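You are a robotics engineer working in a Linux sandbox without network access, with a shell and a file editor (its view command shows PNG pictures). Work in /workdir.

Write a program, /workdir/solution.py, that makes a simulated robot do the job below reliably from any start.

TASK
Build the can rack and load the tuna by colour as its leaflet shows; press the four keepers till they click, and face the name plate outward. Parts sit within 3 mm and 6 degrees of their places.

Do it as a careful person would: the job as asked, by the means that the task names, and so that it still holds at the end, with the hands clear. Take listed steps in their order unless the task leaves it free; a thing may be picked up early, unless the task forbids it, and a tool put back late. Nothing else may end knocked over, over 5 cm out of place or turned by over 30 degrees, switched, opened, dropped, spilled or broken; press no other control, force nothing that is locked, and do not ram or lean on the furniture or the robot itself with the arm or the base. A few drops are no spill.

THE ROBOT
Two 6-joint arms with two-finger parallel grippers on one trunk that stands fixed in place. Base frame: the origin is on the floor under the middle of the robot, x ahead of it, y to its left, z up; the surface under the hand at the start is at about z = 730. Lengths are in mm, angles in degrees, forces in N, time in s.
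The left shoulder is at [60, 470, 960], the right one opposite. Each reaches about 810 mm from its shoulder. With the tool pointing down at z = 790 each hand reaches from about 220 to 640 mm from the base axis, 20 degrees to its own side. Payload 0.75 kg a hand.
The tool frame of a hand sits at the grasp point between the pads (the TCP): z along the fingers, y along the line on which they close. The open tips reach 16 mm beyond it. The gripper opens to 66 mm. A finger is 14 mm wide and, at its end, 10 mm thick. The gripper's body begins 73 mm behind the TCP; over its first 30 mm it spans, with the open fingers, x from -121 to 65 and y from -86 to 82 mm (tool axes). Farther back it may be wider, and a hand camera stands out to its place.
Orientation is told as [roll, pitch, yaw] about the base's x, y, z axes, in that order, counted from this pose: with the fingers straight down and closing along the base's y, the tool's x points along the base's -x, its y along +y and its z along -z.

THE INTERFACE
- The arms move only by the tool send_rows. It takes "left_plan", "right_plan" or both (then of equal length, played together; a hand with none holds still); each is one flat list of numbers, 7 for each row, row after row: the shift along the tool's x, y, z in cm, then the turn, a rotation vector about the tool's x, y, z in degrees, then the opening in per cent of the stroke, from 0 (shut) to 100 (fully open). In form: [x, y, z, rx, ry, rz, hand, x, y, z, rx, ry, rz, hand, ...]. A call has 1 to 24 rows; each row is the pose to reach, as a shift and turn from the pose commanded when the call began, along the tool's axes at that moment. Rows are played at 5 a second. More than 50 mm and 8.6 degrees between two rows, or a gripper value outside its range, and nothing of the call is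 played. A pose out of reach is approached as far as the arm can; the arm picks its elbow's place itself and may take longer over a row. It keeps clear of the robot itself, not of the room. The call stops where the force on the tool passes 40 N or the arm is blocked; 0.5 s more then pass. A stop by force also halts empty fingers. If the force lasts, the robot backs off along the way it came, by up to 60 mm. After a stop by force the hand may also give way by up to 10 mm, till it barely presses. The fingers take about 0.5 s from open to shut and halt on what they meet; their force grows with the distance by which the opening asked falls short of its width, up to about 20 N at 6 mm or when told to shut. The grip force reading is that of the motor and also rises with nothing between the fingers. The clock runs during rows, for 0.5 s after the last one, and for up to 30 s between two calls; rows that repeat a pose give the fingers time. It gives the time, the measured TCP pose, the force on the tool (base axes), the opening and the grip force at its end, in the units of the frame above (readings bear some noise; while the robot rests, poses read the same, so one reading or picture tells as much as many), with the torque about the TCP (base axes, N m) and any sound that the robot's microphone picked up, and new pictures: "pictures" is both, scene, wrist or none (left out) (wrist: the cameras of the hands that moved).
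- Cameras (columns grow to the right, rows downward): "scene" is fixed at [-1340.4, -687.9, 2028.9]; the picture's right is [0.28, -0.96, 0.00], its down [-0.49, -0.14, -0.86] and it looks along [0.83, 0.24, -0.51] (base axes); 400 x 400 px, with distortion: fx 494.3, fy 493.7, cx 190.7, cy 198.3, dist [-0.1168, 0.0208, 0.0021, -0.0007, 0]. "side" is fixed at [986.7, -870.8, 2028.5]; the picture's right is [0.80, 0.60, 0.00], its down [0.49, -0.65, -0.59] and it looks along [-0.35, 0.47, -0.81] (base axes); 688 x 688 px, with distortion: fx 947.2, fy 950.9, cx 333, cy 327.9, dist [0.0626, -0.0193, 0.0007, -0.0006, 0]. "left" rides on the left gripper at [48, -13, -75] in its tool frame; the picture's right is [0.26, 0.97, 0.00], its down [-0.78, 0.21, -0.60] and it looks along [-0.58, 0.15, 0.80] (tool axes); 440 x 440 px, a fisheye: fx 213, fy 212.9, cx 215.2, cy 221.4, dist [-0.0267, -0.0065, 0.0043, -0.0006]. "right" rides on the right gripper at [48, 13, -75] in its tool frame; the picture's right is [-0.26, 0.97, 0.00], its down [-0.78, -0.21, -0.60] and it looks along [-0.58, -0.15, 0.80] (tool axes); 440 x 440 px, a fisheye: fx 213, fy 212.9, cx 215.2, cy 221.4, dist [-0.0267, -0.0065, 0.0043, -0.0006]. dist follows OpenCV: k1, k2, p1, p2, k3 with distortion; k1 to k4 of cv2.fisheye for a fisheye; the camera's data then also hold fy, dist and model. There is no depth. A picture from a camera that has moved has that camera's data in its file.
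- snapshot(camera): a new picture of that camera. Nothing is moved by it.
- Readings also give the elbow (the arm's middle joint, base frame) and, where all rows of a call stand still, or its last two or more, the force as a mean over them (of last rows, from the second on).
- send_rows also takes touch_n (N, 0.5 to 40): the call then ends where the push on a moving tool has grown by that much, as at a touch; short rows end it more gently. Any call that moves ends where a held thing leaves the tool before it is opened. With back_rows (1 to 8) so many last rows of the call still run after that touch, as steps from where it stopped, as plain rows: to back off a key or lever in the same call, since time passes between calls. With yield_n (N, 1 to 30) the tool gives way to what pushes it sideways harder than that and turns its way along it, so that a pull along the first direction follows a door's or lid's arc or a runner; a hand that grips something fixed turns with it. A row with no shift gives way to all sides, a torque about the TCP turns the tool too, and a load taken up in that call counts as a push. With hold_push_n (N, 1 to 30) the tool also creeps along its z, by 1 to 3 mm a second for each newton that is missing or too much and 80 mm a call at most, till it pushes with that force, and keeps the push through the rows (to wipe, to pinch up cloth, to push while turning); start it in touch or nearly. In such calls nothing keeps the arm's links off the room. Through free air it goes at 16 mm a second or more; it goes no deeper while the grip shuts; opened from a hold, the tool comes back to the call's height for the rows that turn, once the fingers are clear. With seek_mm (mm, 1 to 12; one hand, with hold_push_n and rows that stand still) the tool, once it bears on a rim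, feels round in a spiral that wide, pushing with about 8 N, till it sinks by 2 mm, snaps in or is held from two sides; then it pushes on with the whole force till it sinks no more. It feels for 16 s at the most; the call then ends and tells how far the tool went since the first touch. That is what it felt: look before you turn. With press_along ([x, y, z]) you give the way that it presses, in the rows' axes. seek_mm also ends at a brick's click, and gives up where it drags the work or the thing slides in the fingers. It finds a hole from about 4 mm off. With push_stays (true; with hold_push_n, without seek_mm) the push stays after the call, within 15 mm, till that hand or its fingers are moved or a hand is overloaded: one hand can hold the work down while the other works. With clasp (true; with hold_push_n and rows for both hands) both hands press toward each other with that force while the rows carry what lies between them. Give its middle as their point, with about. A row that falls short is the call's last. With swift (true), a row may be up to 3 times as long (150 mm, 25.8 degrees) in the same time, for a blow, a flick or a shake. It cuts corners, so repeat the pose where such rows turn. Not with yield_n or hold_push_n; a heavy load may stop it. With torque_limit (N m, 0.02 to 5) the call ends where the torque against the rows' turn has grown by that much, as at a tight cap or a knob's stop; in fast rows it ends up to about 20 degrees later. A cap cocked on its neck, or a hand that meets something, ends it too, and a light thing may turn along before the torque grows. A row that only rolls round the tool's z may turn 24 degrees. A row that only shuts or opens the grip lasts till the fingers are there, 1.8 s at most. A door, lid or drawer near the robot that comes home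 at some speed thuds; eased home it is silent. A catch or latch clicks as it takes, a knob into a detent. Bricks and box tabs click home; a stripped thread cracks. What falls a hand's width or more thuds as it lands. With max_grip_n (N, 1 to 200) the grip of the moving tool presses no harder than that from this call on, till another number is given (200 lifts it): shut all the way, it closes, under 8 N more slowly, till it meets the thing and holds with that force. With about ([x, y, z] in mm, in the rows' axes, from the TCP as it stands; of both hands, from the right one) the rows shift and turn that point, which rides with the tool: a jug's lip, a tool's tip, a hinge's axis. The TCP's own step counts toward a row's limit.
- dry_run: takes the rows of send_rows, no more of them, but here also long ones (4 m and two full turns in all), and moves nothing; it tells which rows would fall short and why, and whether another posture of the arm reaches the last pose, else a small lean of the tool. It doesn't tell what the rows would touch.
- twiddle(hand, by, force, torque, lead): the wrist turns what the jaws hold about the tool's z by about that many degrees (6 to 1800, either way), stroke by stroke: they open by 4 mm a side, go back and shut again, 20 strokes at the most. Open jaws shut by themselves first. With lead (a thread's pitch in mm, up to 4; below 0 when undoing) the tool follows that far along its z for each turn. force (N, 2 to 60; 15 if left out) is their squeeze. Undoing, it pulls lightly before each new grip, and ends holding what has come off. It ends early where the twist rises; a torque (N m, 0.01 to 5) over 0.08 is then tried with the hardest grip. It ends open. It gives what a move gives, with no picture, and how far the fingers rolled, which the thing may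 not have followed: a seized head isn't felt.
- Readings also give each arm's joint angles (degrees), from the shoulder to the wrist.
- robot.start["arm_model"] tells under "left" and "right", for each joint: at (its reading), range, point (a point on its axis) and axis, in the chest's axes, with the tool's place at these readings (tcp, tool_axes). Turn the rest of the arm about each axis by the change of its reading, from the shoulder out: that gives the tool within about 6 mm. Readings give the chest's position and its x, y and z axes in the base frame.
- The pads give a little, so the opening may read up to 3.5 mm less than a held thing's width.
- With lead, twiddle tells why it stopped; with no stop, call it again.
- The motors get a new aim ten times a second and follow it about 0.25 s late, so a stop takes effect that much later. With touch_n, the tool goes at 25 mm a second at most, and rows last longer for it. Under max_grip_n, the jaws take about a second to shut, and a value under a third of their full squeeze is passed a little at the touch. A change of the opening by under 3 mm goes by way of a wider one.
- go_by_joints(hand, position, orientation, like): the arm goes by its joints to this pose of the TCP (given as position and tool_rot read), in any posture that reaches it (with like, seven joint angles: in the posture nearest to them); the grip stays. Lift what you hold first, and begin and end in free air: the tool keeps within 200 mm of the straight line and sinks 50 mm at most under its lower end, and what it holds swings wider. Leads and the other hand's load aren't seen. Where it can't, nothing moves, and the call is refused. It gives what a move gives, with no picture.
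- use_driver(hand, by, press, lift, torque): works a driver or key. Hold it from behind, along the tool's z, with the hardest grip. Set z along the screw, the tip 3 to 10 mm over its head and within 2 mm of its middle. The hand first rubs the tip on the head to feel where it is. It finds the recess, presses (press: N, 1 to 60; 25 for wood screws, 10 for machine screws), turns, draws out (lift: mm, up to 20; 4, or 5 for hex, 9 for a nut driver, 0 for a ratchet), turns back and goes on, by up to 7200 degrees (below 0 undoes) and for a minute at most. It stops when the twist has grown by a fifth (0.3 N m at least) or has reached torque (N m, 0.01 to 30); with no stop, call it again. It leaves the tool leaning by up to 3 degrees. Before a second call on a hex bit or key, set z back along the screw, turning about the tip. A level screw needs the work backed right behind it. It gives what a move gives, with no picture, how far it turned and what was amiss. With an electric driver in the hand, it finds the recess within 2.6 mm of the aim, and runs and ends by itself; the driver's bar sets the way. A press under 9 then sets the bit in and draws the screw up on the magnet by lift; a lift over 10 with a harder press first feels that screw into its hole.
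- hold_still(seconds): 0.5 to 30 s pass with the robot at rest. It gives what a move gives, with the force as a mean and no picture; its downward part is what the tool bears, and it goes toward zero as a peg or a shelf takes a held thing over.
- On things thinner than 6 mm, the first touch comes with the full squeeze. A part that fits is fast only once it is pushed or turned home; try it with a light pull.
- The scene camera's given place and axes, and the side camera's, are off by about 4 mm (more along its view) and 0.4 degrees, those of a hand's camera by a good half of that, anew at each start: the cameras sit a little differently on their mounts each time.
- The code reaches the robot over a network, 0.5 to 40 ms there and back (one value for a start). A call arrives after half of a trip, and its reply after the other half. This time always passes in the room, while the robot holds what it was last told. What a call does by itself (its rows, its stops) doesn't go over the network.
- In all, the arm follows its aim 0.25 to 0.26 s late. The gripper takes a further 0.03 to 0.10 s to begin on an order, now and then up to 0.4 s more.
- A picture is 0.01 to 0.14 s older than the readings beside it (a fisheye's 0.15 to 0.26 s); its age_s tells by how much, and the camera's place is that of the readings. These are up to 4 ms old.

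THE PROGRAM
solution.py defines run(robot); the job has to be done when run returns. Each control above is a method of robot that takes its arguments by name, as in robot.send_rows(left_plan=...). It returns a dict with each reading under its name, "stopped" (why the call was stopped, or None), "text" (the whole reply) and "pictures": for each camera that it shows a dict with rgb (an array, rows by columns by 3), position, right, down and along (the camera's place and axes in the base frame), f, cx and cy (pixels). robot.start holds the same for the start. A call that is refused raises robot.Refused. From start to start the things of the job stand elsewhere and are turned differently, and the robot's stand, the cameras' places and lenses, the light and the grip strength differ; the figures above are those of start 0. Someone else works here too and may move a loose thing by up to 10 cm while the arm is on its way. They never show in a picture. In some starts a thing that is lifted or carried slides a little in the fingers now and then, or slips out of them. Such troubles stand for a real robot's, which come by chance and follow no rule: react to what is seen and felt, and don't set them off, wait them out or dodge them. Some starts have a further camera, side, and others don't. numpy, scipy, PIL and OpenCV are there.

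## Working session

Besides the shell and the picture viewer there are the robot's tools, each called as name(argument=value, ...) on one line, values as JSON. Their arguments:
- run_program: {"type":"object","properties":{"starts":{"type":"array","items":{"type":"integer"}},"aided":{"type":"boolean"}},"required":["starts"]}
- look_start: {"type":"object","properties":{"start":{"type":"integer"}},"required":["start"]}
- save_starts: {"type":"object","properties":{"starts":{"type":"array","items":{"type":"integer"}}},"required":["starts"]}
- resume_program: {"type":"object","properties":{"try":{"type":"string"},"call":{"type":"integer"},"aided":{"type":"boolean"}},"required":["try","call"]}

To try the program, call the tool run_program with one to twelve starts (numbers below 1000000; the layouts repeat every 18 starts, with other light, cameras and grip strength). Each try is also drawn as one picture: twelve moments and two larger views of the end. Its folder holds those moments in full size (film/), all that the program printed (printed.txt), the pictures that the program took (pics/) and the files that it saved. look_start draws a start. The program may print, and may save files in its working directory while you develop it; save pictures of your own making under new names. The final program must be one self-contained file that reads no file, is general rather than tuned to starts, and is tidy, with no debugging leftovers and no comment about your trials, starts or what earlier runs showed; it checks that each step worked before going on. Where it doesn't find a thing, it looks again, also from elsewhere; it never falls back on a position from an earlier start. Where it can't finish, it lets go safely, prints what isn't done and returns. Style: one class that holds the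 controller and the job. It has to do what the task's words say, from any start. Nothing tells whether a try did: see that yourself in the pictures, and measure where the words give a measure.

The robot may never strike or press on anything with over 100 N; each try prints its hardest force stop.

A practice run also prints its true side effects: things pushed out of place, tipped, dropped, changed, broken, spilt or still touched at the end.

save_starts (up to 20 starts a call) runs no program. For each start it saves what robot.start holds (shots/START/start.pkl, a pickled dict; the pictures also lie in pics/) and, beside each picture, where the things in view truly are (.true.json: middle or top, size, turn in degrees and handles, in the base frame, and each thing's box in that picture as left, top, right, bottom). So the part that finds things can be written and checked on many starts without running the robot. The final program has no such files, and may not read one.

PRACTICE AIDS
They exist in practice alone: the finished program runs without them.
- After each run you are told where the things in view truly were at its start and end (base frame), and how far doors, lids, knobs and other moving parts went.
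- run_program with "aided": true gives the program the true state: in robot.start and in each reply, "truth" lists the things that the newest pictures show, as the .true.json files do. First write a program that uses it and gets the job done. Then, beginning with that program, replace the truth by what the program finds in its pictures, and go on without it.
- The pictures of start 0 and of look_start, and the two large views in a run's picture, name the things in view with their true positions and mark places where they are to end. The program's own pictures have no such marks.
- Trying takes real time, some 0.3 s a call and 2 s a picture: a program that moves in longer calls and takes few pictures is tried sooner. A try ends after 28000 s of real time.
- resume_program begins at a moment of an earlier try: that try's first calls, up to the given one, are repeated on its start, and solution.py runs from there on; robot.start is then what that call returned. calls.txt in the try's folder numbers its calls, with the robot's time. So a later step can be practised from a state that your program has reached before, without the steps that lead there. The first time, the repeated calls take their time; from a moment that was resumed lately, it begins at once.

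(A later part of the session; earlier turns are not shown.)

```bash
cd /workdir; cat src/a_geom.py src/b_shapes.py src/c_view.py
```

```text
import contextlib
import functools
import heapq
import itertools
import math
from types import SimpleNamespace as Record

import cv2
import numpy as np
from scipy.spatial import ConvexHull
from scipy.spatial.distance import cdist
from scipy.spatial.transform import Rotation

X, Y, Z = np.eye(3)
DOWN = np.diag([-1.0, 1.0, -1.0])
TABLE = 730.0


# ---------------------------------------------------------------- poses (4 x 4; mm and degrees)

def unit(v):
    v = np.asarray(v, float)
    return v / (np.linalg.norm(v, axis=-1, keepdims=True) + 1e-12)


def turn(vector):
    """The rotation matrix of a rotation vector in degrees."""
    return cv2.Rodrigues(np.radians(np.asarray(vector, float)))[0]


def turn_vector(matrix):
    return Rotation.from_matrix(matrix[:3, :3]).as_rotvec(degrees=True)


def pose(place=(0, 0, 0), axes=None, yaw=0.0):
    m = np.eye(4)
    m[:3, :3] = turn(Z * yaw) if axes is None else axes
    m[:3, 3] = place
    return m


def turns(vectors):
    """An array of poses, each of which only turns by its rotation vector."""
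    m = np.tile(np.eye(4), (*vectors.shape[:-1], 1, 1))
    m[..., :3, :3] = Rotation.from_rotvec(vectors.reshape(-1, 3), degrees=True).as_matrix().reshape(*vectors.shape, 3)
    return m


def inv(m):
    return pose(-m[:3, :3].T @ m[:3, 3], m[:3, :3].T)


def apply(m, points):
    return np.asarray(points, float) @ m[:3, :3].T + m[:3, 3]


def shifted(m, by):
    return pose(m[:3, 3] + by, m[:3, :3])


def nudged(m, step):
    """m shifted by step[:3] and turned about its own origin by step[3:], both in the outer axes."""
    return pose(m[:3, 3] + step[:3], turn(step[3:]) @ m[:3, :3])


def gap(a, b):
    """The step that takes b to a."""
    return np.r_[a[:3, 3] - b[:3, 3], turn_vector(a[:3, :3] @ b[:3, :3].T)]


def between(a, b, shift, angle):
    """Poses from after a up to b, at most so far apart."""
    step = gap(b, a)
    count = int(max(np.linalg.norm(step[:3]) / shift, np.linalg.norm(step[3:]) / angle)) + 1
    return [nudged(a, step * k / count) for k in range(1, count)] + [b]


def yaw_of(m):
    return np.degrees(np.arctan2(m[1, 0] - m[0, 1], m[0, 0] + m[1, 1]))


def wrap(angle):
    return (angle + 180.0) % 360.0 - 180.0


def spread(frame, shift, angle, about):
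    """Columns of one-sigma steps of a body at `about` that shifts and turns along the axes of `frame`."""
    axes = frame[:3, :3]
    turns = axes * np.broadcast_to(angle, 3)
    lever = np.cross(np.radians(turns.T), about - frame[:3, 3]).T
    return np.block([[axes * np.broadcast_to(shift, 3), lever], [np.zeros((3, 3)), turns]])


# ---------------------------------------------------------------- shapes

def new_shape(look):
    """Convex solids, which hide and collide, and the edges that a camera can find on them.

    `look` names the picture channel in which the thing is brighter than its surroundings.
    An edge is a row of point, span, the normals of its two faces and the way to its bright side, if known.
    """
    return Record(look=look, planes=np.zeros((0, 10, 4)), corners=np.zeros((0, 3)),
                  edges=np.zeros((0, 5, 3)), tubes=[], middle=None, radius=0.0)


def add_solid(shape, corners):
    planes = np.unique(ConvexHull(corners).equations.round(4), axis=0)
    shape.planes = np.concatenate([shape.planes, [np.resize(planes, (10, 4))]])
    shape.corners = np.concatenate([shape.corners, corners])
    shape.middle = (shape.corners.min(axis=0) + shape.corners.max(axis=0)) / 2
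    shape.radius = np.linalg.norm(shape.corners - shape.middle, axis=1).max()
    return shape


def add_block(shape, low, high):
    return add_solid(shape, list(itertools.product(*zip(low, high))))


def add_drum(shape, y0, y1, radius):
    ring = [(np.cos(a), np.sin(a)) for a in np.radians(np.arange(0, 360, 45))]
    add_solid(shape, [(1.04 * radius * x, y, 1.04 * radius * z) for x, z in ring for y in (y0, y1)])


def add_line(shape, a, b, face, other, bright=(0, 0, 0), pitch=2.0):
    a, b = np.array(a, float), np.array(b, float)
    n = max(1, round(np.linalg.norm(b - a) / pitch))
    rows = [[a + (b - a) * (i + 0.5) / n, (b - a) / n, face, other, bright] for i in range(n)]
    shape.edges = np.concatenate([shape.edges, rows])


def add_box(shape, low, high):
    add_block(shape, low, high)
    ends = np.array([low, high], float)
    for k, u, v in itertools.product(range(3), (0, 1), (0, 1)):
        i, j = (k + 1) % 3, (k + 2) % 3
        a = ends[0].copy()
        a[i], a[j] = ends[u, i], ends[v, j]
        b = a.copy()
        b[k] = high[k]
        add_line(shape, a, b, np.eye(3)[i] * (2 * u - 1), np.eye(3)[j] * (2 * v - 1))


def add_outline(shape, x0, x1, y0, y1, sign, pitch=3.0):
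    """The rim of a bright level face at z = 0 (sign 1), or of a dark recess in it (sign -1)."""
    for a, b, out in (((x0, y0), (x0, y1), -X), ((x1, y0), (x1, y1), X),
                      ((x0, y0), (x1, y0), -Y), ((x0, y1), (x1, y1), Y)):
        add_line(shape, (*a, 0), (*b, 0), Z, sign * out, -sign * out, pitch)


def add_circle(shape, centre, axis, radius, count, kind):
    u = unit(np.cross(axis, X))
    for angle in np.arange(count) * 2 * np.pi / count:
        out = u * np.cos(angle) + np.cross(axis, u) * np.sin(angle)
        faces = {'rim': (axis, out, 0 * X), 'hole': (axis, axis, out), 'band': (out, out, -axis)}[kind]
        row = [centre + radius * out, np.cross(axis, out) * 2 * np.pi * radius / count, *faces]
        shape.edges = np.concatenate([shape.edges, [row]])


def add_tube(shape, y0, y1, radius, count):
    """A cylinder's flank along y, which shows as two outlines."""
    shape.tubes += [(y0 + (y1 - y0) * (i + 0.5) / count, (y1 - y0) / count, radius) for i in range(count)]


def edges_from(shape, eye):
    """The shape's edges, with the outlines of its tubes for an eye at this place."""
    rows, away = [shape.edges], np.hypot(eye[0], eye[2])
    to_eye = eye * (1, 0, 1) / away
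    across = np.array([to_eye[2], 0, -to_eye[0]])
    for y, span, radius in shape.tubes:
        c = min(radius / away, 1)
        for side in (-1, 1):
            out = c * to_eye + side * np.sqrt(1 - c * c) * across
            rows.append([[y * Y + radius * out, span * Y, to_eye, -to_eye, -out]])
    return np.concatenate(rows)


def hidden(points, things):
    """Which points lie behind one of the things, each a (shape, pose), as seen from the origin."""
    out, length = np.zeros(len(points), bool), np.linalg.norm(points, axis=1)
    for shape, at in things:
        middle = apply(at, shape.middle)
        along = np.clip(points @ middle / length, 0, length)
        near = middle @ middle - 2 * along * (points @ middle) / length + along ** 2 < shape.radius ** 2
        if near.any():
            normals = shape.planes[..., :3] @ at[:3, :3].T
            height = (shape.planes[..., 3] - normals @ at[:3, 3] + 0.25)[..., None]
            slope = normals @ points[near].T
            t = -height / np.where(np.abs(slope) < 1e-9, 1e-9, slope)
            enter, leave = np.where(slope < 0, t, 0).max(axis=1), np.where(slope < 0, 1, t).min(axis=1)
            out[near] |= ((enter < leave) & (enter < 1 - 0.5 / length[near])).any(axis=0)
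    return out


def room(balls, things, enough=30.0):
    """The least gap between the balls (rows of x, y, z, radius) and the things, up to `enough`."""
    for shape, at in things:
        local = (balls[:, :3] - at[:3, 3]) @ at[:3, :3]
        near = ((local - shape.middle) ** 2).sum(axis=1) < (shape.radius + enough + balls[:, 3]) ** 2
        if near.any():
            heights = shape.planes[..., :3] @ local[near].T + shape.planes[..., 3:]
            enough = min(enough, (heights.max(axis=1) - balls[near, 3]).min())
    return enough


def moved(at, balls):
    return np.column_stack([apply(at, balls[:, :3]), balls[:, 3]])


def apart(balls, others):
    """The least gap between two sets of balls."""
    return (cdist(balls[:, :3], others[:, :3]) - balls[:, 3:] - others[:, 3]).min()


# ---------------------------------------------------------------- finding shapes in a picture

BINS = 12
HUES = {'red': (355, 0.38), 'yellow': (54, 0.38), 'green': (122, 0.2), 'blue': (218, 0.22)}  # with the least saturation
MAT_RGB = np.float32([115, 120, 88])  # pictures are balanced to this


def new_view(picture):
    """One picture of a hand's fisheye camera. Poses that go with it are in the camera's frame."""
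    rgb = picture['rgb'].astype(np.float32)
    focal, centre = np.array([picture['f'], picture['fy']]), np.array([picture['cx'], picture['cy']])
    rows, cols = np.indices(rgb.shape[:2])
    free = np.hypot(cols - centre[0], rows - centre[1]) < focal[0]
    free[[0, 1, 2, -3, -2, -1]] = free[:, [0, 1, 2, -3, -2, -1]] = False
    return Record(rgb=rgb, focal=focal, centre=centre, dist=picture['dist'], free=free, kept={})


def lens(view, angle):
    square, (k1, k2, k3, k4) = angle * angle, view.dist
    return 1 + square * (k1 + square * (k2 + square * (k3 + square * k4)))


def project(view, points):
    r = np.hypot(points[..., 0], points[..., 1]) + 1e-9
    angle = np.minimum(np.arctan2(r, points[..., 2]), 1.6)
    return view.centre + view.focal * points[..., :2] * (angle * lens(view, angle) / r)[..., None]


def rays(view, pixels):
    xy = (np.asarray(pixels, float) - view.centre) / view.focal
    angle = r = np.linalg.norm(xy, axis=-1, keepdims=True) + 1e-9
    for _ in range(6):
        angle = r / lens(view, angle)
    return np.concatenate([np.sin(angle) * xy / r, np.cos(angle)], axis=-1)


def sample(image, pixels):
    p = pixels.astype(np.float32)
    return cv2.remap(image, p[..., 0], p[..., 1], cv2.INTER_LINEAR, borderMode=cv2.BORDER_REPLICATE)


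def cells(view, pixels):
    """The rows and columns nearest to the pixels."""
    return tuple(np.clip((pixels[..., 1 - k] + 0.5).astype(int), 0, view.free.shape[k] - 1) for k in (0, 1))


def channel(view, look):
    """Per pixel: the channel's gradient (x, y), the gradient that counts as a clear edge, and its value."""
    if look not in view.kept:
        rgb = cv2.GaussianBlur(view.rgb, (0, 0), 0.6)
        top, low = rgb.max(axis=2), rgb.min(axis=2)
        value = {'red': rgb[..., 0], 'white': rgb[..., 2], 'black': -top, 'dark': -top - 260 * (top - low) / (top + 40),
                 'colour': top - low, 'green': rgb @ np.float32([-1, 1.5, -0.5])}[look]
        gx, gy = (cv2.Scharr(value, cv2.CV_32F, *d) / 32 for d in ((1, 0), (0, 1)))
        clear = 1.0 + 0.03 * cv2.GaussianBlur(top if look in ('colour', 'green') else np.abs(value), (0, 0), 2)
        view.kept[look] = np.dstack([gx, gy, clear, value])
    return view.kept[look]


def painted(view, look, pixels):
    """Which of the pixels have a colour that a thing of this look may have."""
    rgb = view.rgb[cells(view, pixels)] / MAT_RGB[1]
    level, chroma = rgb.max(axis=-1), np.ptp(rgb, axis=-1)
    pale, grey = chroma < 0.25 * level + 0.017, chroma < 0.15 * level + 0.035
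    return {'white': pale & (level > 0.93), 'dark': grey & (level < 1.08), 'black': level < 0.83}.get(look, ~pale)


def bare(view, points):
    """Which of the points show against the mat or the pale table, so that nothing stands there."""
    red, green, _ = cv2.split(cv2.GaussianBlur(view.rgb, (0, 0), 1.0))
    ground = view.free & (green > 0.85 * red) & (green > 0.45 * MAT_RGB[1])
    return cv2.erode(ground.astype(np.uint8), np.ones((5, 5)))[cells(view, project(view, points))] > 0


def label_colour(view, kind, at, others):
    """The colour of the kind's label where it faces the camera, if that is one it may show to that side."""
    points, normals = apply(at, kind.label[:, 0]), kind.label[:, 1] @ at[:3, :3].T
    rows, cols = cells(view, project(view, points))
    shown = ((normals * unit(points)).sum(axis=1) < -0.2) & view.free[rows, cols] & ~hidden(points, others)
    if shown.sum() < 12:
        return None
    hue, tint, level = cv2.cvtColor(view.rgb[None, rows[shown], cols[shown]], cv2.COLOR_RGB2HSV)[0].T
    votes = {name: np.mean((np.abs(wrap(hue - middle)) < 20) & (tint > least)) for name, (middle, least) in HUES.items()}
    votes['white'] = np.mean((tint < 0.2) & (level > 0.9 * MAT_RGB[1])) - 0.5
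    name = max(kind.colours, key=votes.get)
    return name if votes[name] > 0.3 and kind.colours[name] @ inv(at)[:3, 3] >= 0 else None


def edge_maps(view, look, blur):
    """For each gradient direction, how near (0 to 1) a clear edge of that direction is."""
    if (look, blur) not in view.kept:
        gx, gy, clear, _ = cv2.split(channel(view, look))
        size = np.hypot(gx, gy) + 1e-6
        strength = size ** 2 / (size ** 2 + (1.5 * clear) ** 2) * view.free
        disc = cv2.getStructuringElement(cv2.MORPH_ELLIPSE, (2 * (blur // 2) + 1,) * 2)
        maps = []
        for angle in np.arange(BINS) * 2 * np.pi / BINS:
            along = (gx * math.cos(angle) + gy * math.sin(angle)) / size
            match = np.clip((along - 0.85) / 0.11, 0, 1) * strength
            maps.append(cv2.GaussianBlur(cv2.dilate(match, disc), (0, 0), 0.6 * blur))
        view.kept[look, blur] = np.array(maps)
    return view.kept[look, blur]


def visible(view, shape, at, others):
    """Point, span and bright side (zero if unknown) of the shape's edges that are in view."""
    eye = inv(at)[:3, 3]
    point, span, face, other, bright = edges_from(shape, eye).transpose(1, 0, 2)
    to_eye = unit(eye - point)
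    a, b = (face * to_eye).sum(axis=1), (other * to_eye).sum(axis=1)
    outline = (a * b < 0) & ~bright.any(axis=1)
    bright = np.where(outline[:, None], -(face + other), bright)
    keep = np.where((face == other).all(axis=1), a > 0.25, np.maximum(a, b) > 0.03)
    keep &= bright.any(axis=1) | (np.minimum(a, b) > 0.15)
    points = apply(at, point)
    keep &= view.free[cells(view, project(view, points))]
    keep[keep] = ~hidden(points[keep], [(shape, at), *others])
    outline &= keep
    beyond, look = apply(at, point[outline] - bright[outline]), shape.look.replace('black', 'dark')
    alike = [thing for thing in others if thing[0].look.replace('black', 'dark') == look]
    plain = ~hidden(2 * beyond, [(shape, at), *alike])
    if look == 'white':
        plain &= hidden(900 * unit(beyond), [thing for thing in others if thing[0].look in ('green', 'red', 'dark')])
    bright[outline] *= plain[:, None]
    return np.stack([point, span, bright], 1)[keep]


def linearise(view, rows, at):
    """Pixels, normals (to the bright side), weights and pixel shifts per step of the pose."""
    point, span, bright = (rows @ at[:3, :3].T).transpose(1, 0, 2)
    pixel = project(view, point + at[:3, 3])
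    slope = np.stack([project(view, point + at[:3, 3] + 0.01 * d) - pixel for d in (X, Y, Z)], 2) * 100
    along = np.einsum('nij,nj->ni', slope, span)
    normal = unit(along[:, ::-1] * (1, -1))
    normal[np.einsum('ni,nij,nj->n', normal, slope, bright) < 0] *= -1
    weight = np.minimum(np.linalg.norm(along, axis=1) / 4, 1.5)
    return pixel, normal, weight, np.concatenate([slope, np.radians(np.cross(point[:, None], slope))], 2)


def offsets(view, look, pixel, normal, signed, reach):
    """How far along each normal the best edge lies, and how clear it is (0 to 1)."""
    steps = np.arange(-reach - 0.5, reach + 0.6, 0.5)
    line = pixel[:, None] + steps[:, None] * normal[:, None]
    side = normal[:, None, ::-1] * (1, -1)
    field = sum(sample(channel(view, look), line + k * side) for k in (-1, 0, 1)) / 3
    rise = (field[..., :2] * normal[:, None]).sum(axis=2)
    rise = np.where(signed[:, None], rise, np.abs(rise))
    straight = rise > 0.8 * np.linalg.norm(field[..., :2], axis=2)
    power = np.maximum(rise, 0) / field[..., 2] * straight * view.free[cells(view, line)]
    peak = (rise[:, 1:-1] >= rise[:, :-2]) & (rise[:, 1:-1] > rise[:, 2:])
    merit = peak * np.sqrt(power[:, 1:-1]) * np.exp(-(steps[1:-1] / reach) ** 2)
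    k, n = merit.argmax(axis=1) + 1, np.arange(len(pixel))
    before, top, after = rise[n, k - 1], rise[n, k], rise[n, k + 1]
    fine = np.clip(0.5 * (before - after) / np.minimum(before - 2 * top + after, -1e-6), -0.5, 0.5)
    return steps[k] + 0.5 * fine, np.clip(power[n, k] - 0.3, 0, 1) * (merit.max(axis=1) > 0)


def likely_poses(view, look, rows, at, root):
    """The best poses within the one-sigma steps `root` around `at`, by coarse-to-fine sampling of edge maps."""
    random = np.random.default_rng(0)
    pixel, normal, weight, jac = linearise(view, rows, at)
    pick = random.choice(len(rows), 128, p=weight / weight.sum())
    pixel, normal, jac, signed = pixel[pick], normal[pick], jac[pick] @ root, rows[pick, 2].any(axis=1)
    power, basis = np.linalg.eigh(np.einsum('nij,nik->jk', jac, jac) / len(pick))
    size, jac = np.sqrt(np.maximum(power, 1e-9)), jac @ basis
    if size[-1] < 0.8:
        return [at]
    bins = np.round(np.arctan2(normal[:, 1], normal[:, 0]) * BINS / (2 * np.pi)).astype(int) % BINS
    best, width = np.zeros((1, 6)), np.full(6, 1.3)
    for blur in [b for b in (8, 4) if size[-1] > 1.2 * b] + [2, 2]:
        count = 3000 if len(best) == 1 else 1200
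        tried = best[np.arange(count) % len(best)] + random.normal(size=(count, 6)) * width
        tried[:len(best)] = best
        r, c = cells(view, pixel + (tried @ jac.reshape(-1, 6).T).reshape(count, -1, 2))
        maps = edge_maps(view, look, blur)
        hit = maps[bins, r, c]
        hit[:, ~signed] = 0.5 * np.maximum(hit[:, ~signed], maps[bins[~signed] - BINS // 2, r[:, ~signed], c[:, ~signed]])
        ranked = tried[np.argsort(0.006 * (tried ** 2).sum(axis=1) - hit.mean(axis=1))[:400]]
        best = ranked[distinct(ranked * size, blur, 8)]
        width = np.minimum(0.6, 0.5 * blur / size)
    return [at] + [nudged(at, root @ basis @ step) for step in best[:3]]


def distinct(ranked, apart, count):
    """The indices of the first rows that lie so far apart from each other."""
    left, chosen = np.ones(len(ranked), bool), []
    while left.any() and len(chosen) < count:
        chosen.append(left.argmax())
        left &= np.linalg.norm(ranked - ranked[chosen[-1]], axis=1) > apart
    return chosen


def refine(view, shape, at, prior, stiff, others):
    """The nearest fit: its pose, the `share` of the `seen` edge length (pixels) that matches, its covariance."""
    for number, reach in enumerate((4.0, 3.0, 2.0, 2.0)):
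        if number % 2 == 0:
            rows = visible(view, shape, at, others)
            if len(rows) < 8:
                return Record(at=at, share=0.0, seen=0.0, merit=0.0)
        signed = rows[:, 2].any(axis=1)
        pixel, normal, weight, jac = linearise(view, rows, at)
        miss, clear = offsets(view, shape.look, pixel, normal, signed, reach)
        jac = np.einsum('ni,nij->nj', normal, jac)
        weight = weight * np.where(signed, 1, 0.3)
        step, pull = np.zeros(6), stiff @ gap(prior, at)
        for scale in (reach, 0.5 * reach, 0.3 * reach, 0.3 * reach):
            w = weight * clear / (1 + ((miss - jac @ step) / scale) ** 2) ** 2
            info = jac.T @ (w[:, None] * jac) + stiff
            step = np.linalg.solve(info, jac.T @ (w * miss) + pull)
        at = nudged(at, step)
    matched, off = weight * clear * np.exp(-(miss - jac @ step) ** 4), gap(prior, at)
    share, longest = matched.sum() / weight.sum(), np.ptp(shape.corners, axis=0).argmax()
    along = (rows[:, 0, longest] - shape.middle[longest]) / np.ptp(shape.corners[:, longest])
    fifths = np.clip(5 * along + 2.5, 0, 4).astype(int)
    found, shown = (np.bincount(fifths, amounts, 5) for amounts in (matched, weight))
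    inside = painted(view, shape.look, pixel + (3 if shape.look == 'dark' else 1.5) * normal)
    return Record(at=at, share=share, seen=4 * weight.sum(), cov=np.linalg.inv(info), merit=share - 0.003 * off @ stiff @ off,
                  weakest=((found + 0.2) / (shown + 0.2)).min(), whole=found.min() > 0.6,
                  paint=(weight * signed) @ inside / (weight @ signed + 1e-6))


def fit_shape(view, shape, at, cov, others=()):
    """Fit the shape, which is expected at `at` with this covariance, behind the `others`."""
    rows = visible(view, shape, at, others)
    starts = likely_poses(view, shape.look, rows, at, np.linalg.cholesky(cov)) if len(rows) >= 8 else [at]
    return max((refine(view, shape, start, at, np.linalg.inv(cov), others) for start in starts),
               key=lambda fit: fit.merit)


def in_view(view, shape, at, others):
    """The share of the shape's corners that nothing hides."""
    corners = apply(at, shape.corners)
    return np.mean(view.free[cells(view, project(view, corners))] & ~hidden(corners, others))


def masked(view, things):
    """The view without the pixels that show one of the things."""
    rows, cols = (np.arange(2, size, 4) for size in view.free.shape)
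    covered = hidden(800 * rays(view, np.dstack(np.meshgrid(cols, rows)).reshape(-1, 2)), things)
    covered = cv2.resize(covered.reshape(len(rows), -1).astype(np.uint8), view.free.shape[::-1])
    return Record(**{**vars(view), 'free': view.free & (covered == 0), 'kept': {}})


def sweep(view, shape, rest, camera, floor, count, tumbled):
    """Rough poses, best first, in which the shape may rest like this anywhere in the view; if tumbled, aslant on other things.

    Edge pixels are paired with level edges of the shape at random, and the best pairings are improved.
    A guess is a row of x and y (where it shows against the ground), yaw, two tilts and a lift.
    `floor` gives the height of the ground at places, and nan where no part is looked for.
    """
    random, (eye, top) = np.random.default_rng(0), np.split(camera[:3, 3], [2])
    _, _, clear, value = cv2.split(channel(view, shape.look))
    value = cv2.GaussianBlur(value, (0, 0), 1.2)
    slope = np.dstack([cv2.Scharr(value, cv2.CV_32F, *d) / 32 for d in ((1, 0), (0, 1))])
    strong = view.free & (np.linalg.norm(slope, axis=2) > clear)
    pixels, normals = np.argwhere(strong)[:, ::-1], unit(slope[strong])
    sights = rays(view, np.stack([pixels, pixels + normals[:, ::-1] * (1, -1)], 1)) @ camera[:3, :3].T
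    sights = sights[painted(view, shape.look, pixels + 1.5 * normals) & (sights[:, 0, 2] < -0.7)]
    sights = sights[..., :2] / -sights[..., 2:]
    sights = sights[np.isfinite(floor(eye + sights[:, 0] * (top - TABLE - 30)))] @ (1, 1j)
    if len(sights) == 0:
        return []

    def laid(guesses):
        ats, ground = turns(guesses[:, 2:3] * Z) @ turns(guesses[:, 3:] * (1, 1, 0)), floor(guesses)
        ats[:, 2, 3] = ground + np.abs(guesses[:, 5])
        ats[:, :2, 3] = eye + (guesses[:, :2] - eye) * ((top - ats[:, 2, 3]) / (top - ground))[:, None]
        return ats

    edges, inward = resting_edges(shape, rest, random)
    number = 40000 if tumbled else 5000
    chosen, sights = random.choice(np.flatnonzero(inward), number), sights[random.integers(len(sights), size=number)]
    tilt = tumbled * random.normal(size=(number, 3)) * (13, 13, 0)
    lift = tumbled * random.exponential(20, number) - np.minimum(0, turns(tilt)[:, 2, :3] @ apply(rest, shape.corners).T).min(axis=1)
    point = np.einsum('nij,nj->ni', turns(tilt)[:, :3, :3], edges[chosen, 0])
    heading, depth = np.exp(1j * np.angle((sights[:, 1] - sights[:, 0]) * -1j / inward[chosen])), top - TABLE - 8
    place = (sights[:, 0] * (depth - lift - point[:, 2]) - (point @ (1, 1j, 0)) * heading) * depth / (depth - lift)
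    tried = np.column_stack([eye + np.c_[place.real, place.imag], np.angle(heading, deg=True), tilt[:, :2], lift])
    image, swing = np.dstack([value, 5 * clear, view.free.astype(np.float32)]), 150 / shape.radius
    steps = np.array([2, 2, swing, *(tumbled * np.array([3, 3, 5]))])
    for width, keep in [(2.0, 150), (1.2, 100)] * tumbled + [(2.0, 60), (1.2, 40), (0.6, 25), (0.0, count)]:
        score = np.concatenate([contrast(view, image, edges[:96], camera, laid(tried[k:k + 5000])) for k in range(0, len(tried), 5000)])
        order = np.argsort(-score)[:1500]
        order = order[distinct(tried[order] * (1, 1, 0.3 / swing, 0.3, 0.3, 0.3), 8 if width else 14, keep)]
        best = tried[order]
        tried = np.vstack([best, np.repeat(best, 30, axis=0) + random.normal(size=(30 * len(best), 6)) * width * steps])
    return list(laid(best)[score[order] > 0.3] @ rest)


def resting_edges(shape, rest, random):
    """The edges, shuffled, that show from above; and for the level ones, the way to their bright side as x + iy."""
    edges = shape.edges[random.permutation(len(shape.edges))] @ rest[:3, :3].T
    edges = edges[edges[:, 2:4, 2].max(axis=1) > -0.3]
    edges[:, 0] += rest[:3, 3]
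    for top in (2, 3) if shape.look == 'white' else ():
        lit = (edges[:, top, 2] > 0.9) & (edges[:, 5 - top, 2] < 0.5)
        edges[lit, 2:] = np.stack([edges[lit, top], edges[lit, 5 - top], -edges[lit, 5 - top]], 1)
    _, span, face, other, bright = edges.transpose(1, 0, 2)
    inward = np.where(bright.any(axis=1)[:, None], bright - bright[:, 2:] * face, -face - other) @ (1, 1j, 0)
    return edges, inward * (np.abs(unit(span)[:, 2]) < 0.3) * (np.abs(inward) > 0.3)


def contrast(view, image, edges, camera, ats):
    """For each of the poses: how much brighter the picture is inside the edges than outside."""
    point, _, face, other, bright = edges.transpose(1, 0, 2)
    eye = np.einsum('nji,nj->ni', ats[:, :3, :3], camera[:3, 3] - np.nan_to_num(ats[:, :3, 3]))
    a, b = (eye @ normal.T - (point * normal).sum(axis=1) for normal in (face, other))
    marked = bright.any(axis=1)
    facing = np.where(marked, a > 0, a * b < 0)
    inward = unit(np.where(marked[:, None], bright, -(face + other)))
    to_camera = (ats[:, :3, :3].transpose(0, 2, 1) @ camera[:3, :3]).astype(np.float32)
    inner, outer = (sample(image, project(view, (point + k * inward - eye[:, None]).astype(np.float32) @ to_camera))
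                    for k in (1.6, -3.5))
    counted = facing * inner[..., 2] * outer[..., 2]
    score = (counted * np.tanh((inner[..., 0] - outer[..., 0]) / inner[..., 1])).sum(axis=1)
    return np.isfinite(ats[:, 2, 3]) * score / (np.maximum(counted.sum(axis=1), 0.6 * facing.sum(axis=1)) + 2)
```

```bash
cd /workdir; cat src/d_arm.py src/e_hand.py src/f_parts.py
```

```text
# ---------------------------------------------------------------- the arms

STIFFNESS = np.array([1.2, 3.9, 3.7, 0.9, 1.5, 0.2])  # N m per degree
PITCHES = np.array([False, True, True, False, True, False])


def tool_pose(reply, name):
    axes = Rotation.from_euler('xyz', reply[name + '_tool_rot'], degrees=True).as_matrix() @ DOWN
    return pose(reply[name + '_position'], axes)


def new_arm(start, name):
    model = start['arm_model'][name]
    shoulder, elbow, wrist, tcp = np.array([*(model['point'][k] for k in (1, 3, 5)), model['tcp']])
    lengths = np.linalg.norm([elbow - shoulder, wrist - elbow, tcp - wrist], axis=1)
    return Record(name=name, shoulder=shoulder + start['chest position'], lengths=lengths)


def chain(arm, q):
    """The tool's pose, the joints' origins and their axes.

    The angles are heading, upper arm from the vertical, elbow bend, forearm roll, wrist pitch and tool roll.
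    """
    axes, frames = np.eye(3), []
    for pitches, c, s in zip(PITCHES, np.cos(np.radians(q)).tolist(), np.sin(np.radians(q)).tolist()):
        axes = axes @ (((c, 0, s), (0, 1, 0), (-s, 0, c)) if pitches else ((c, -s, 0), (s, c, 0), (0, 0, 1)))
        frames.append(axes)
    frames = np.array(frames)
    elbow, wrist, tcp = arm.shoulder + np.cumsum(frames[(1, 2, 5), :, 2] * arm.lengths[:, None], axis=0)
    origins = np.array([arm.shoulder, arm.shoulder, elbow, wrist, wrist, wrist])
    return pose(tcp, axes), origins, np.where(PITCHES[:, None], frames[..., 1], frames[..., 2])


def jacobian(arm, q):
    """The step of the tool per degree of each joint."""
    tool, origins, directions = chain(arm, q)
    return np.vstack([np.radians(np.cross(directions, tool[:3, 3] - origins)).T, directions.T])


def angles(arm, tool):
    """The joint angles for a tool pose, or for an array of them; a pose out of reach gives a straight elbow."""
    upper, fore, hand = arm.lengths
    x, y, z = np.moveaxis(tool[..., :3, 3] - hand * tool[..., :3, 2] - arm.shoulder, -1, 0)
    bend = np.arccos(np.clip((x * x + y * y + z * z - upper ** 2 - fore ** 2) / (2 * upper * fore), -1, 1))
    lean = np.arctan2(np.hypot(x, y), z) - np.arctan2(fore * np.sin(bend), upper + fore * np.cos(bend))
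    heading = np.arctan2(y, x)
    u, v, w = np.moveaxis(tool[..., :3, :3], (-2, -1), (0, 1))
    u, v = u * np.cos(heading) + v * np.sin(heading), v * np.cos(heading) - u * np.sin(heading)
    u, w = u * np.cos(lean + bend) - w * np.sin(lean + bend), w * np.cos(lean + bend) + u * np.sin(lean + bend)
    wrist = np.arctan2(v[2], u[2]), np.arccos(np.clip(w[2], -1, 1)), np.arctan2(w[1], -w[0])
    return np.degrees(np.stack([heading, lean, bend, *wrist], axis=-1))


def margins(q):
    return np.minimum(q - (-130, -90, 5, -175, 2, -175), (130, 81, 164, 175, 125, 175) - q)


def usable(q):
    return margins(q).min() > 0


def strain(q, lenience=0.0):
    """0 for an easy posture, more near the joints' limits or a straight wrist, inf where too little is to spare."""
    spare = margins(q) - (8, 3, 8, 8, 8, 8)
    near = np.maximum(0, 1 - spare / (20, 5, 20, 20, 20, 20))
    return np.where(spare.min(axis=-1) > -lenience, near.sum(axis=-1) + 3 * near[..., 2] ** 4, np.inf)


def lag(arm, q):
    """How far its own weight drags each joint off its aim, and how far friction holds it back either way."""
    tool, origins, directions = chain(arm, q)
    elbow, wrist, tip = (np.cross(place - origins, directions)[:, 2] / 1000 for place in (origins[2], origins[4], tool[:3, 3]))
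    sag = elbow * (0, 0.73, 0, 0, 0, 0) + wrist * (0, 0.2, 2.05, 0, 0, 0) + tip * (0, 1.71, 0, 2.35, 1.47, 0)
    return sag, np.array([0.28, 0.07 + 0.59 * abs(sag[1]), 0.43, 0.13, 0.12, 0.32])


def give(arm, q, force, at):
    """How far each joint yields to a force (N) on this point."""
    _, origins, directions = chain(arm, q)
    return (np.cross(at - origins, force) * directions).sum(axis=1) / 1000 / STIFFNESS


def paced(arm, corners, speed):
    """Postures along straight lines between the corners, for rows of up to `speed` mm that ease in and out."""
    path = []
    for a, b in zip(corners, corners[1:]):
        steps = np.array([jacobian(arm, q) @ (b - a) for q in np.linspace(a, b, 5)])
        size = np.linalg.norm(steps.reshape(-1, 2, 3), axis=2) * (1, 5.2)
        weights = np.ones(int(size.max() / speed) + 2)
        weights[[0, -1]] = 0.5
        path += [a + (b - a) * share for share in np.cumsum(weights) / weights.sum()]
    return path


# ---------------------------------------------------------------- the hands (tool frame)

OPEN = 66.0
PAD, TIP = np.array([3.5, 0.0, 7.0]), 15.7  # the middle of the grip; how far the fingers reach
FINGER = (  # convex pieces, as x, depth behind the pad's face, z
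    [(x, t, 14.5) for x in (-1.1, 8.5) for t in (0, 2.3)]
    + [(-17, 4, -30), (-17, 21, -30), (18, 4, -30), (18, 21, -30), (-27, 6, -57), (-27, 25, -57), (24, 6, -57), (24, 26, -57)],
    [(x, t, z) for t in (5.5, 27) for x, z in ((19, -38), (29, -51), (31, -57), (29, -63), (24, -76), (-22, -76), (-27, -57))])


def finger(points, width, side):
    return (np.asarray(points, float) + (-0.3, width / 2, 1.2)) * (1, side, 1)


def stated_mount(reply, name):
    picture = reply['pictures'][name]
    axes = Rotation.from_matrix(np.array([picture[k] for k in ('right', 'down', 'along')]).T).as_matrix()
    return inv(tool_pose(reply, name)) @ pose(picture['position'], axes)


def finger_outline(width, far):
    """The dark edges that the fingers show to their own camera, from which finger `far` is the farther."""
    shape = new_shape('black')
    for side in (-1, 1):
        lines = [((-1.9, 0.2, 12.6), (-23.7, 6.2, -48), (1, 1, 0)), ((0.8, 0, 14.5), (6.6, 0, 14.5), (0, 1, -1)),
                 ((9, 3.2, 12.3), (15.8, 17, -21.1), (-1, -1, 0))]
        if side == far:
            lines += [((13, 7.1, -57.4), (19, 7.1, -57.4), (0, 0, -1)), ((8.3, 4.7, -33), (10.4, 5.8, -44), (1, 0, 0))]
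        for a, b, bright in lines:
            add_line(shape, finger(a, width, side), finger(b, width, side), X - Z, X - Z, np.multiply(bright, (1, side, 1)))
    return add_block(shape, (0, 0, -200), (1, 1, -199))


def hide_fingers(view, mount, width):
    """Take the hand's own fingers and rail out of the view's free pixels."""
    mask = np.zeros(view.free.shape, np.uint8)
    for piece, side in itertools.product(FINGER, (-1, 1)):
        corners = apply(inv(mount), finger(piece, width, side))
        shares = np.linspace(0, 1, 7)[:, None, None, None]
        pixels = project(view, corners[:, None] * shares + corners * (1 - shares)).reshape(-1, 2)
        cv2.fillConvexPoly(mask, cv2.convexHull(pixels.round().astype(np.int32)), 1)
    mask[int(view.centre[1] + 0.65 * view.focal[1]):] = 1
    view.free &= cv2.dilate(mask, np.ones((7, 7), np.uint8)) == 0


@functools.cache
def hand_shape(width):
    shape = new_shape('dark')
    for side in (-1, 1):
        add_solid(shape, finger(FINGER[0][:4] + FINGER[0][8:], width, side))
    for low, high in (((-27, -80, -105), (31, 80, -60)), ((-120, -26, -148), (24, 26, -97)), ((-38, -38, -235), (38, 38, -100))):
        add_block(shape, low, high)
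    return shape


@functools.cache
def hand_balls(width):
    """Balls that fill the fingers at this opening, followed by those of the gripper's body."""
    balls = []
    for side, z in itertools.product((-1, 1), (13.3, 10, 6, 1, -5, -12, -20, -29, -39, -50, -62)):
        inner, outer = 0.098 * (14.5 - z), min(2.3 + 0.414 * (14.5 - z), 27)
        back, front = -1.1 - 0.36 * min(14.5 - z, 72), 8.5 + 0.21 * (14.5 - z) + 6 * (z < -45)
        r = (outer - inner) / 2
        for x in np.linspace(back + 0.8 * r, front - 0.8 * r, 3):
            balls.append([*finger((x, inner + r, z), width, side), r])
    balls += [[x, y, -88, 21] for x in (-10, 14) for y in np.linspace(-66, 66, 7)]
    balls += [[54, y, -85, 16] for y in (-13, 13)] + [[-50, 0, -125, 20]]
    balls += [[x, y, z, 23] for x, z in ((-78, -120), (-94, -113), (-103, -130), (-82, -132)) for y in (-10, 10)]
    return np.array(balls + [[-5, 0, z, 40] for z in (-135, -170, -205)])


# ---------------------------------------------------------------- the parts of the kit

MAT = 12.0
GROOVE, SLOT = 12.0, 12.0  # depths
PANEL = (56, 6, 32)
LOW, HIGH = 42.0, 87.0  # a side's steps


def skews(outward, rate, others=(0,)):
    """Ways to turn the tool off a grasp: degrees away from the shoulder, about its x and about its z; and the cost."""
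    signed = sorted({*others, *np.negative(others)})
    rows = np.array([(a, 0, 0) for a in range(2, outward + 1, 2)] + [(0, b, c) for b in signed for c in signed], float)
    return np.column_stack([rows, rate * np.linalg.norm(rows, axis=1)])


LOOSE = skews(16, 0.3, (0, 6, 12, 20, 28, 36))  # a part that lies free turns to fit the fingers


def new_kind(name, shape, rests, **facts):
    """A sort of part. `rests` are its ways to lie, as a turn and the height of its origin; the first is on its stand."""
    kind = Record(
        name=name, shape=shape, rests=[pose(Z * height, turn(by)) for by, height in rests], count=1, stand=None,
        symmetries=[np.eye(4)], rolls=False, weight=0.15, centre=np.zeros(3), grasps=[],
        least=60,  # pixels of edge that a picture has to show
        match=0.45, sure=0.55,  # the merit of a fit where the part is expected, and anywhere
        paint=0.6, doubt=(2.0, 1.5),  # the share in its colour; how unsure its height and tilt are at first
        label=None, colours={}, twins=[np.eye(4)],  # colours with the way that they face; poses with the same outline
        lift=25.0, entry=8.0, push=2.0,  # how far it has to rise off its stand and to sink into its place, and how hard
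        long=None, ends=0 * X,  # the corner of its foot that goes in first; its ends
        taking=skews(16, 0.6), setting=skews(0, 0))  # how far aslant it may be taken off its stand and set into its place
    vars(kind).update(facts)
    kind.symmetries = np.array(kind.symmetries)
    rim = np.unique(np.vstack([shape.corners, shape.edges[::5, 0]]).round(), axis=0)
    kind.balls = np.column_stack([rim, np.zeros(len(rim))])[distinct(rim, 9, 90)]
    return kind


def add_grasps(kind, points, closing, approach, leans, width, short=0.0, dip=0.0, cost=0.0):
    """Grips on the points, or so far short of them, leaning about the closing axis, as far as the hand fits.

    The hand is sent `dip` deeper than that, so that the tips touch the ground beside a thin part.
    """
    for point, lean, flip in itertools.product(points, leans, (1, -1)):
        along = turn(closing * lean) @ approach
        axes = np.array([np.cross(flip * closing, along), flip * closing, along]).T
        tool = pose(point - axes @ (PAD + short * Z), axes)
        if room(moved(tool, hand_balls(width + 3)), [(kind.shape, np.eye(4))]) > 0:
            kind.grasps.append(Record(number=len(kind.grasps), tool=tool, width=width, dip=dip, cost=cost))


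def rolls():
    return [pose(axes=turn(Y * roll), yaw=0) @ pose(yaw=yaw) for roll in range(0, 360, 15) for yaw in (0, 180)]


def plinth_kind():
    """Origin in the middle of its top; x points away from the name slot."""
    shape = add_block(new_shape('red'), (-94, -128, -20), (94, 128, 0))
    add_outline(shape, -94, 94, -128, 128, 1)
    add_outline(shape, -87.3, -82.2, -60.5, 60.5, -1)
    for y in (-112, 112):
        add_outline(shape, -74.35, 82.35, y - 7.5, y + 7.5, -1)
    return new_kind('plinth', shape, [(0 * Z, 20)], doubt=(0.5, 0.15), least=200, match=0.28)


def mat_kind():
    shape, rim = add_block(new_shape('green'), (-168, -408, -MAT), (168, 408, 0)), new_shape('')
    add_outline(shape, -168, 168, -408, 408, 1, 8)
    for side in (-1, 1):
        add_block(rim, (168 * side - 4, -412, -MAT), (168 * side + 4, 412, 0))
        add_block(rim, (-172, 408 * side - 4, -MAT), (172, 408 * side + 4, 0))
    return new_kind('mat', shape, [], rim=rim, spots=np.mgrid[-150:151:15, -390:391:15, :1].reshape(3, -1).T)


def furniture():
    """The table, and the robot's own platform with the bases of its arms."""
    shape = add_block(new_shape(''), (150, -900, TABLE - 60), (1200, 900, TABLE))
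    for y in (-470, 470):
        add_block(shape, (-40, y - 85, 840), (145, y + 85, 1010))
    return add_block(shape, (-240, -612, 768), (187, 612, 852))


def surroundings():
    """The pale table round the mat, and the leaflet that leans back behind it, in the mat's frame."""
    shape = new_shape('white')
    for x0, y0, x1, y1 in ((-400, -700, 500, -408), (-400, -408, -168, 408), (168, -408, 500, 408)):
        add_block(shape, (x0, y0, -MAT - 1), (x1, y1, -MAT))
    return add_solid(shape, [(x, y, z) for x, z in ((200, -MAT), (355, 260), (400, 260), (400, -MAT)) for y in (-185, 250)])


def side_kind():
    """Origin in the middle of its foot; x points to the high step."""
    shape, profile = new_shape('white'), [(-78, 0)]
    for hole, top in ((-39, LOW), (39, HIGH)):
        add_block(shape, (hole - 39, -6, 0), (hole + 39, 6, top - 12))
        for a, b in ((-39, -29.5), (-18.5, 18.5), (29.5, 39)):
            add_block(shape, (hole + a, -6, top - 12), (hole + b, 6, top))
        add_circle(shape, np.array([hole, 0, top]), Z, 2.8, 12, 'hole')
        notch = ((-6.65, 0), (-5.5, 3), (-5.5, 12), (5.5, 12), (5.5, 3), (6.65, 0))
        profile += [(hole - 39, top), *((hole + n + x, top - z) for n in (-24, 24) for x, z in notch), (hole + 39, top)]
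    points = np.array([(x, 0, z) for x, z in profile + [(78, 0)]], float)
    normals = unit(np.cross(np.roll(points, -1, 0) - points, Y))
    for a, b, before, normal in zip(points, np.roll(points, -1, 0), np.roll(normals, 1, 0), normals):
        for face in (-Y, Y):
            add_line(shape, a + 6 * face, b + 6 * face, normal, face)
        if np.cross(before, normal)[1] > 0.7:
            add_line(shape, a - 6 * Y, a + 6 * Y, before, normal)
    kind = new_kind('side', shape, [(0 * Z, 4), (X * 90, 6), (X * -90, 6)], count=2, weight=0.8, long=78 * X, ends=78 * X, push=4.0, entry=GROOVE, taking=skews(16, 2.5),
                    centre=np.array([13.6, 0, 36]), stand=add_block(new_shape(''), (-52, -20, -4), (52, 20, 13)))
    add_grasps(kind, [(x, 0, z) for x, z in ((-63, 20), (-39, 30), (-12, 27), (14, 42), (14, 60), (39, 70), (62, 58))],
               Y, -Z, range(-75, 76, 15), 12)
    for face in (Y, -Y):
        add_grasps(kind, [(-39, 0, LOW / 2)], Z, face, range(-45, 46, 15), LOW, 5.0)
    return kind


def rod_kind():
    shape = new_shape('black')
    add_drum(shape, -120, 120, 5)
    for y in range(-100, 101, 50):
        add_drum(shape, y - 3.5, y + 3.5, 8.7)
        add_tube(shape, y - 3.5, y + 3.5, 8.7, 4)
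        for end in (-Y, Y):
            add_circle(shape, y * Y + 3.5 * end, end, 8.7, 24, 'rim')
    kind = new_kind('rod', shape, [(0 * Z, 17), (0 * Z, 8.7)], count=4, weight=0.6, ends=112 * Y, push=0.5, entry=12.0, lift=28.0, rolls=True, symmetries=rolls(),
                    stand=add_block(new_shape(''), (-25, -110, -17), (25, 110, -12)))
    add_grasps(kind, [25 * Y, 75 * Y], X, -Z, range(-60, 61, 20), 10)
    return kind


def keeper_kind():
    """Origin under the middle of its bar, where it bears on the side."""
    shape = new_shape('dark')
    add_box(shape, (-34, -6, 0), (34, 6, 11))
    add_box(shape, (-11, 6.2, -12), (11, 9.2, 11))
    add_box(shape, (-11, -9.2, -12), (11, -6.2, 11))
    kind = new_kind('keeper', shape, [(0 * Z, 12), (X * 90, 9.2), (X * 180, 11)], count=4, lift=28.0, doubt=(4.0, 6.0), paint=0.65, match=0.36, entry=12.0, setting=skews(2, 3.0), push=3.0,
                    symmetries=[np.eye(4), pose(yaw=180)])
    add_grasps(kind, [3 * Z], Y, -Z, range(0, 76, 15), 18.4)
    add_grasps(kind, [(4, 0, 4)], Y, -Z, (45, 53, 61), 18.4, 4.0, cost=1.5)
    add_grasps(kind, [(8, 0, 5.5)], Y, -Z, (61, 69), 18.4, 3.5, cost=2.5)
    add_grasps(kind, [-6 * Z], Y, Z, range(0, 61, 15), 18.4)
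    add_grasps(kind, [(25, 0, 5.5)], Y, -Z, range(-15, 106, 15), 12, 2.5)
    add_grasps(kind, [(25, 0, 4)], Y, Z, range(-60, 16, 15), 12, 4.0)
    add_grasps(kind, [(25, 0, 5.5)], Z, -X, range(-90, 91, 15), 11, 3.0)
    tips = [pose(11 * Z, turn(by) @ DOWN) @ pose(yaw=yaw) @ pose((-PAD[0], 0, -TIP)) for yaw in (0, 90)
            for by in itertools.product((-30, -15, 0, 15, 30), (0, 15, 30), [0])]
    kind.presses = [Record(number=-1, tool=tool, width=0, cost=0.0) for tool in tips]
    return kind


def plate_kind():
    """Origin in the middle of its foot; the name faces along -x."""
    shape = new_shape('white')
    add_box(shape, (-1.5, -60, 0), (1.5, 60, 36))
    panel = np.array([(-1.5, -PANEL[0], PANEL[1]), (-1.5, -PANEL[0], PANEL[2]), (-1.5, PANEL[0], PANEL[2]), (-1.5, PANEL[0], PANEL[1])])
    for a, b in zip(panel, np.roll(panel, -1, axis=0)):
        add_line(shape, a, b, -X, -X, unit(np.cross(X, b - a)))
    label = np.array([[(1.5 * face, y, z), face * X] for face in (-1, 1)
                      for y in (-53, -50, -47, -44, 44, 47, 50, 53) for z in range(10, 30, 3)])
    kind = new_kind('plate', shape, [(0 * Z, 4), (Y * 90, 1.5), (Y * -90, 1.5)], centre=18 * Z, label=label, colours={'blue': -X, 'white': X}, twins=[np.eye(4), pose(yaw=180)], paint=0.3, long=60 * Y, ends=60 * Y, entry=SLOT,
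                    stand=add_block(new_shape(''), (-14, -35, -4), (14, 35, 10)))
    add_grasps(kind, [(0, y, 26) for y in (-48, -25, 0, 25, 48)], X, -Z, range(-75, 76, 15), 3)
    for face in (X, -X):
        add_grasps(kind, [(0, y, 18) for y in (-30, 30)], Z, face, range(-30, 31, 15), 36, 9.0, 2.5)
    return kind


def can_kind():
    shape = new_shape('colour')
    add_drum(shape, -16.5, 16.5, 32.5)
    add_tube(shape, -11.5, 11.5, 31.8, 8)
    for end in (-Y, Y):
        add_circle(shape, 11.5 * end, end, 31.8, 64, 'band')
    label = np.array([[31.8 * out + y * Y, out] for out in (turn(Y * a) @ X for a in range(0, 360, 6)) for y in (-9, -3, 3, 9)])
    kind = new_kind('can', shape, [(0 * Z, 36.7), (0 * Z, 32.5), (X * 90, 16.5)], count=8, colours=dict.fromkeys(HUES, 0 * X), sure=0.75, setting=skews(8, 0.6), label=label, weight=1.0, lift=45.0, entry=22.0, push=0.5, rolls=True,
                    symmetries=rolls(), stand=add_block(new_shape(''), (-36, -31, -37), (36, 31, -22)))
    add_grasps(kind, [11 * Z, 17 * Z, 23 * Z], Y, -Z, [0], 33)
    add_grasps(kind, [(0, 10, 18)], X, -Y, range(-30, 31, 15), 59.5, cost=15.0)
    return kind


def leaflet():
    """The places to fill, step by step, in the plinth's frame."""
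    places = [('side', None, (4, y, -GROOVE)) for y in (-112, 112)]
    steps = ((43, HIGH - GROOVE), (-35, LOW - GROOVE))
    places += [('rod', None, (x + notch, 0, z - 7)) for x, z in steps for notch in (24, -24)]
    places += [('keeper', None, (x, y, z)) for x, z in steps for y in (112, -112)]
    places += [('plate', None, (-84.3, 0, -SLOT))]
    for (x, z), colours in zip(steps, (('blue', 'yellow'), ('red', 'green'))):
        places += [('can', colours[y < 0], (x, y, z - 7 + 28.8)) for y in (25, 75, -25, -75)]
    places = [Record(number=number, name=name, colour=colour, local=pose(at), base=None, part=None, unlatched=False) for number, (name, colour, at) in enumerate(places)]
    for place in places:
        if place.name == 'keeper':
            place.base = places[int(place.local[1, 3] > 0)]
    return places


def twist(kind, grip, tools):
    """What it costs that the weight of a part, gripped so, turns it between the fingers at these tool poses."""
    torque = np.cross(apply(inv(grip), kind.centre) - PAD, tools[..., 2, :3])
    return kind.weight * np.abs(torque[..., 1]) / 25 + np.linalg.norm(torque, axis=-1) / 50


def unrolled(kind, at, like):
    """The pose `at`, for a round part rolled about its axis to be most like the other."""
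    return at @ pose(axes=turn(Y * turn_vector(inv(at) @ like)[1])) if kind.rolls else at


def squared(held, grip):
    """A part's pose in the tool's frame once the shutting fingers have centred it and laid its faces to theirs."""
    closing, point = held[:3, :3] @ grip[:3, 1], apply(held @ grip, PAD)
    flat = pose(point * (1, 0, 1), turn(np.degrees(np.cross(closing, Y))))
    return flat @ pose(-point) @ held


def seating(kind, attempt):
    """Steps from over a place into it, in its frame. A long foot goes in by one corner and slides home."""
    aside = 0.8 * (attempt > 1) * turn(Z * 137 * attempt) @ X
    if kind.long is None:
        return [pose(aside + (kind.entry + 4) * Z), pose(aside)]
    corner = kind.long * (-1) ** attempt
    along = unit(corner)
    tilt = turn(np.cross(Z, along) * np.degrees(4 / np.linalg.norm(corner)))
    stages = ((-3, 4, tilt), (-3, -4, tilt), (2, -4.5, tilt), (1.5, -5.5, None), (0, -kind.entry, None))
    return [pose(corner + aside + slide * along + (kind.entry + height) * Z, axes) @ pose(-corner) for slide, height, axes in stages]


def misfit(kind, at):
    """The shift and the turn by which a part at this pose, in its place's frame, is off."""
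    nearest = max(at @ kind.symmetries, key=np.trace)
    return at[:3, 3], turn_vector(unrolled(kind, nearest, np.eye(4)))
```

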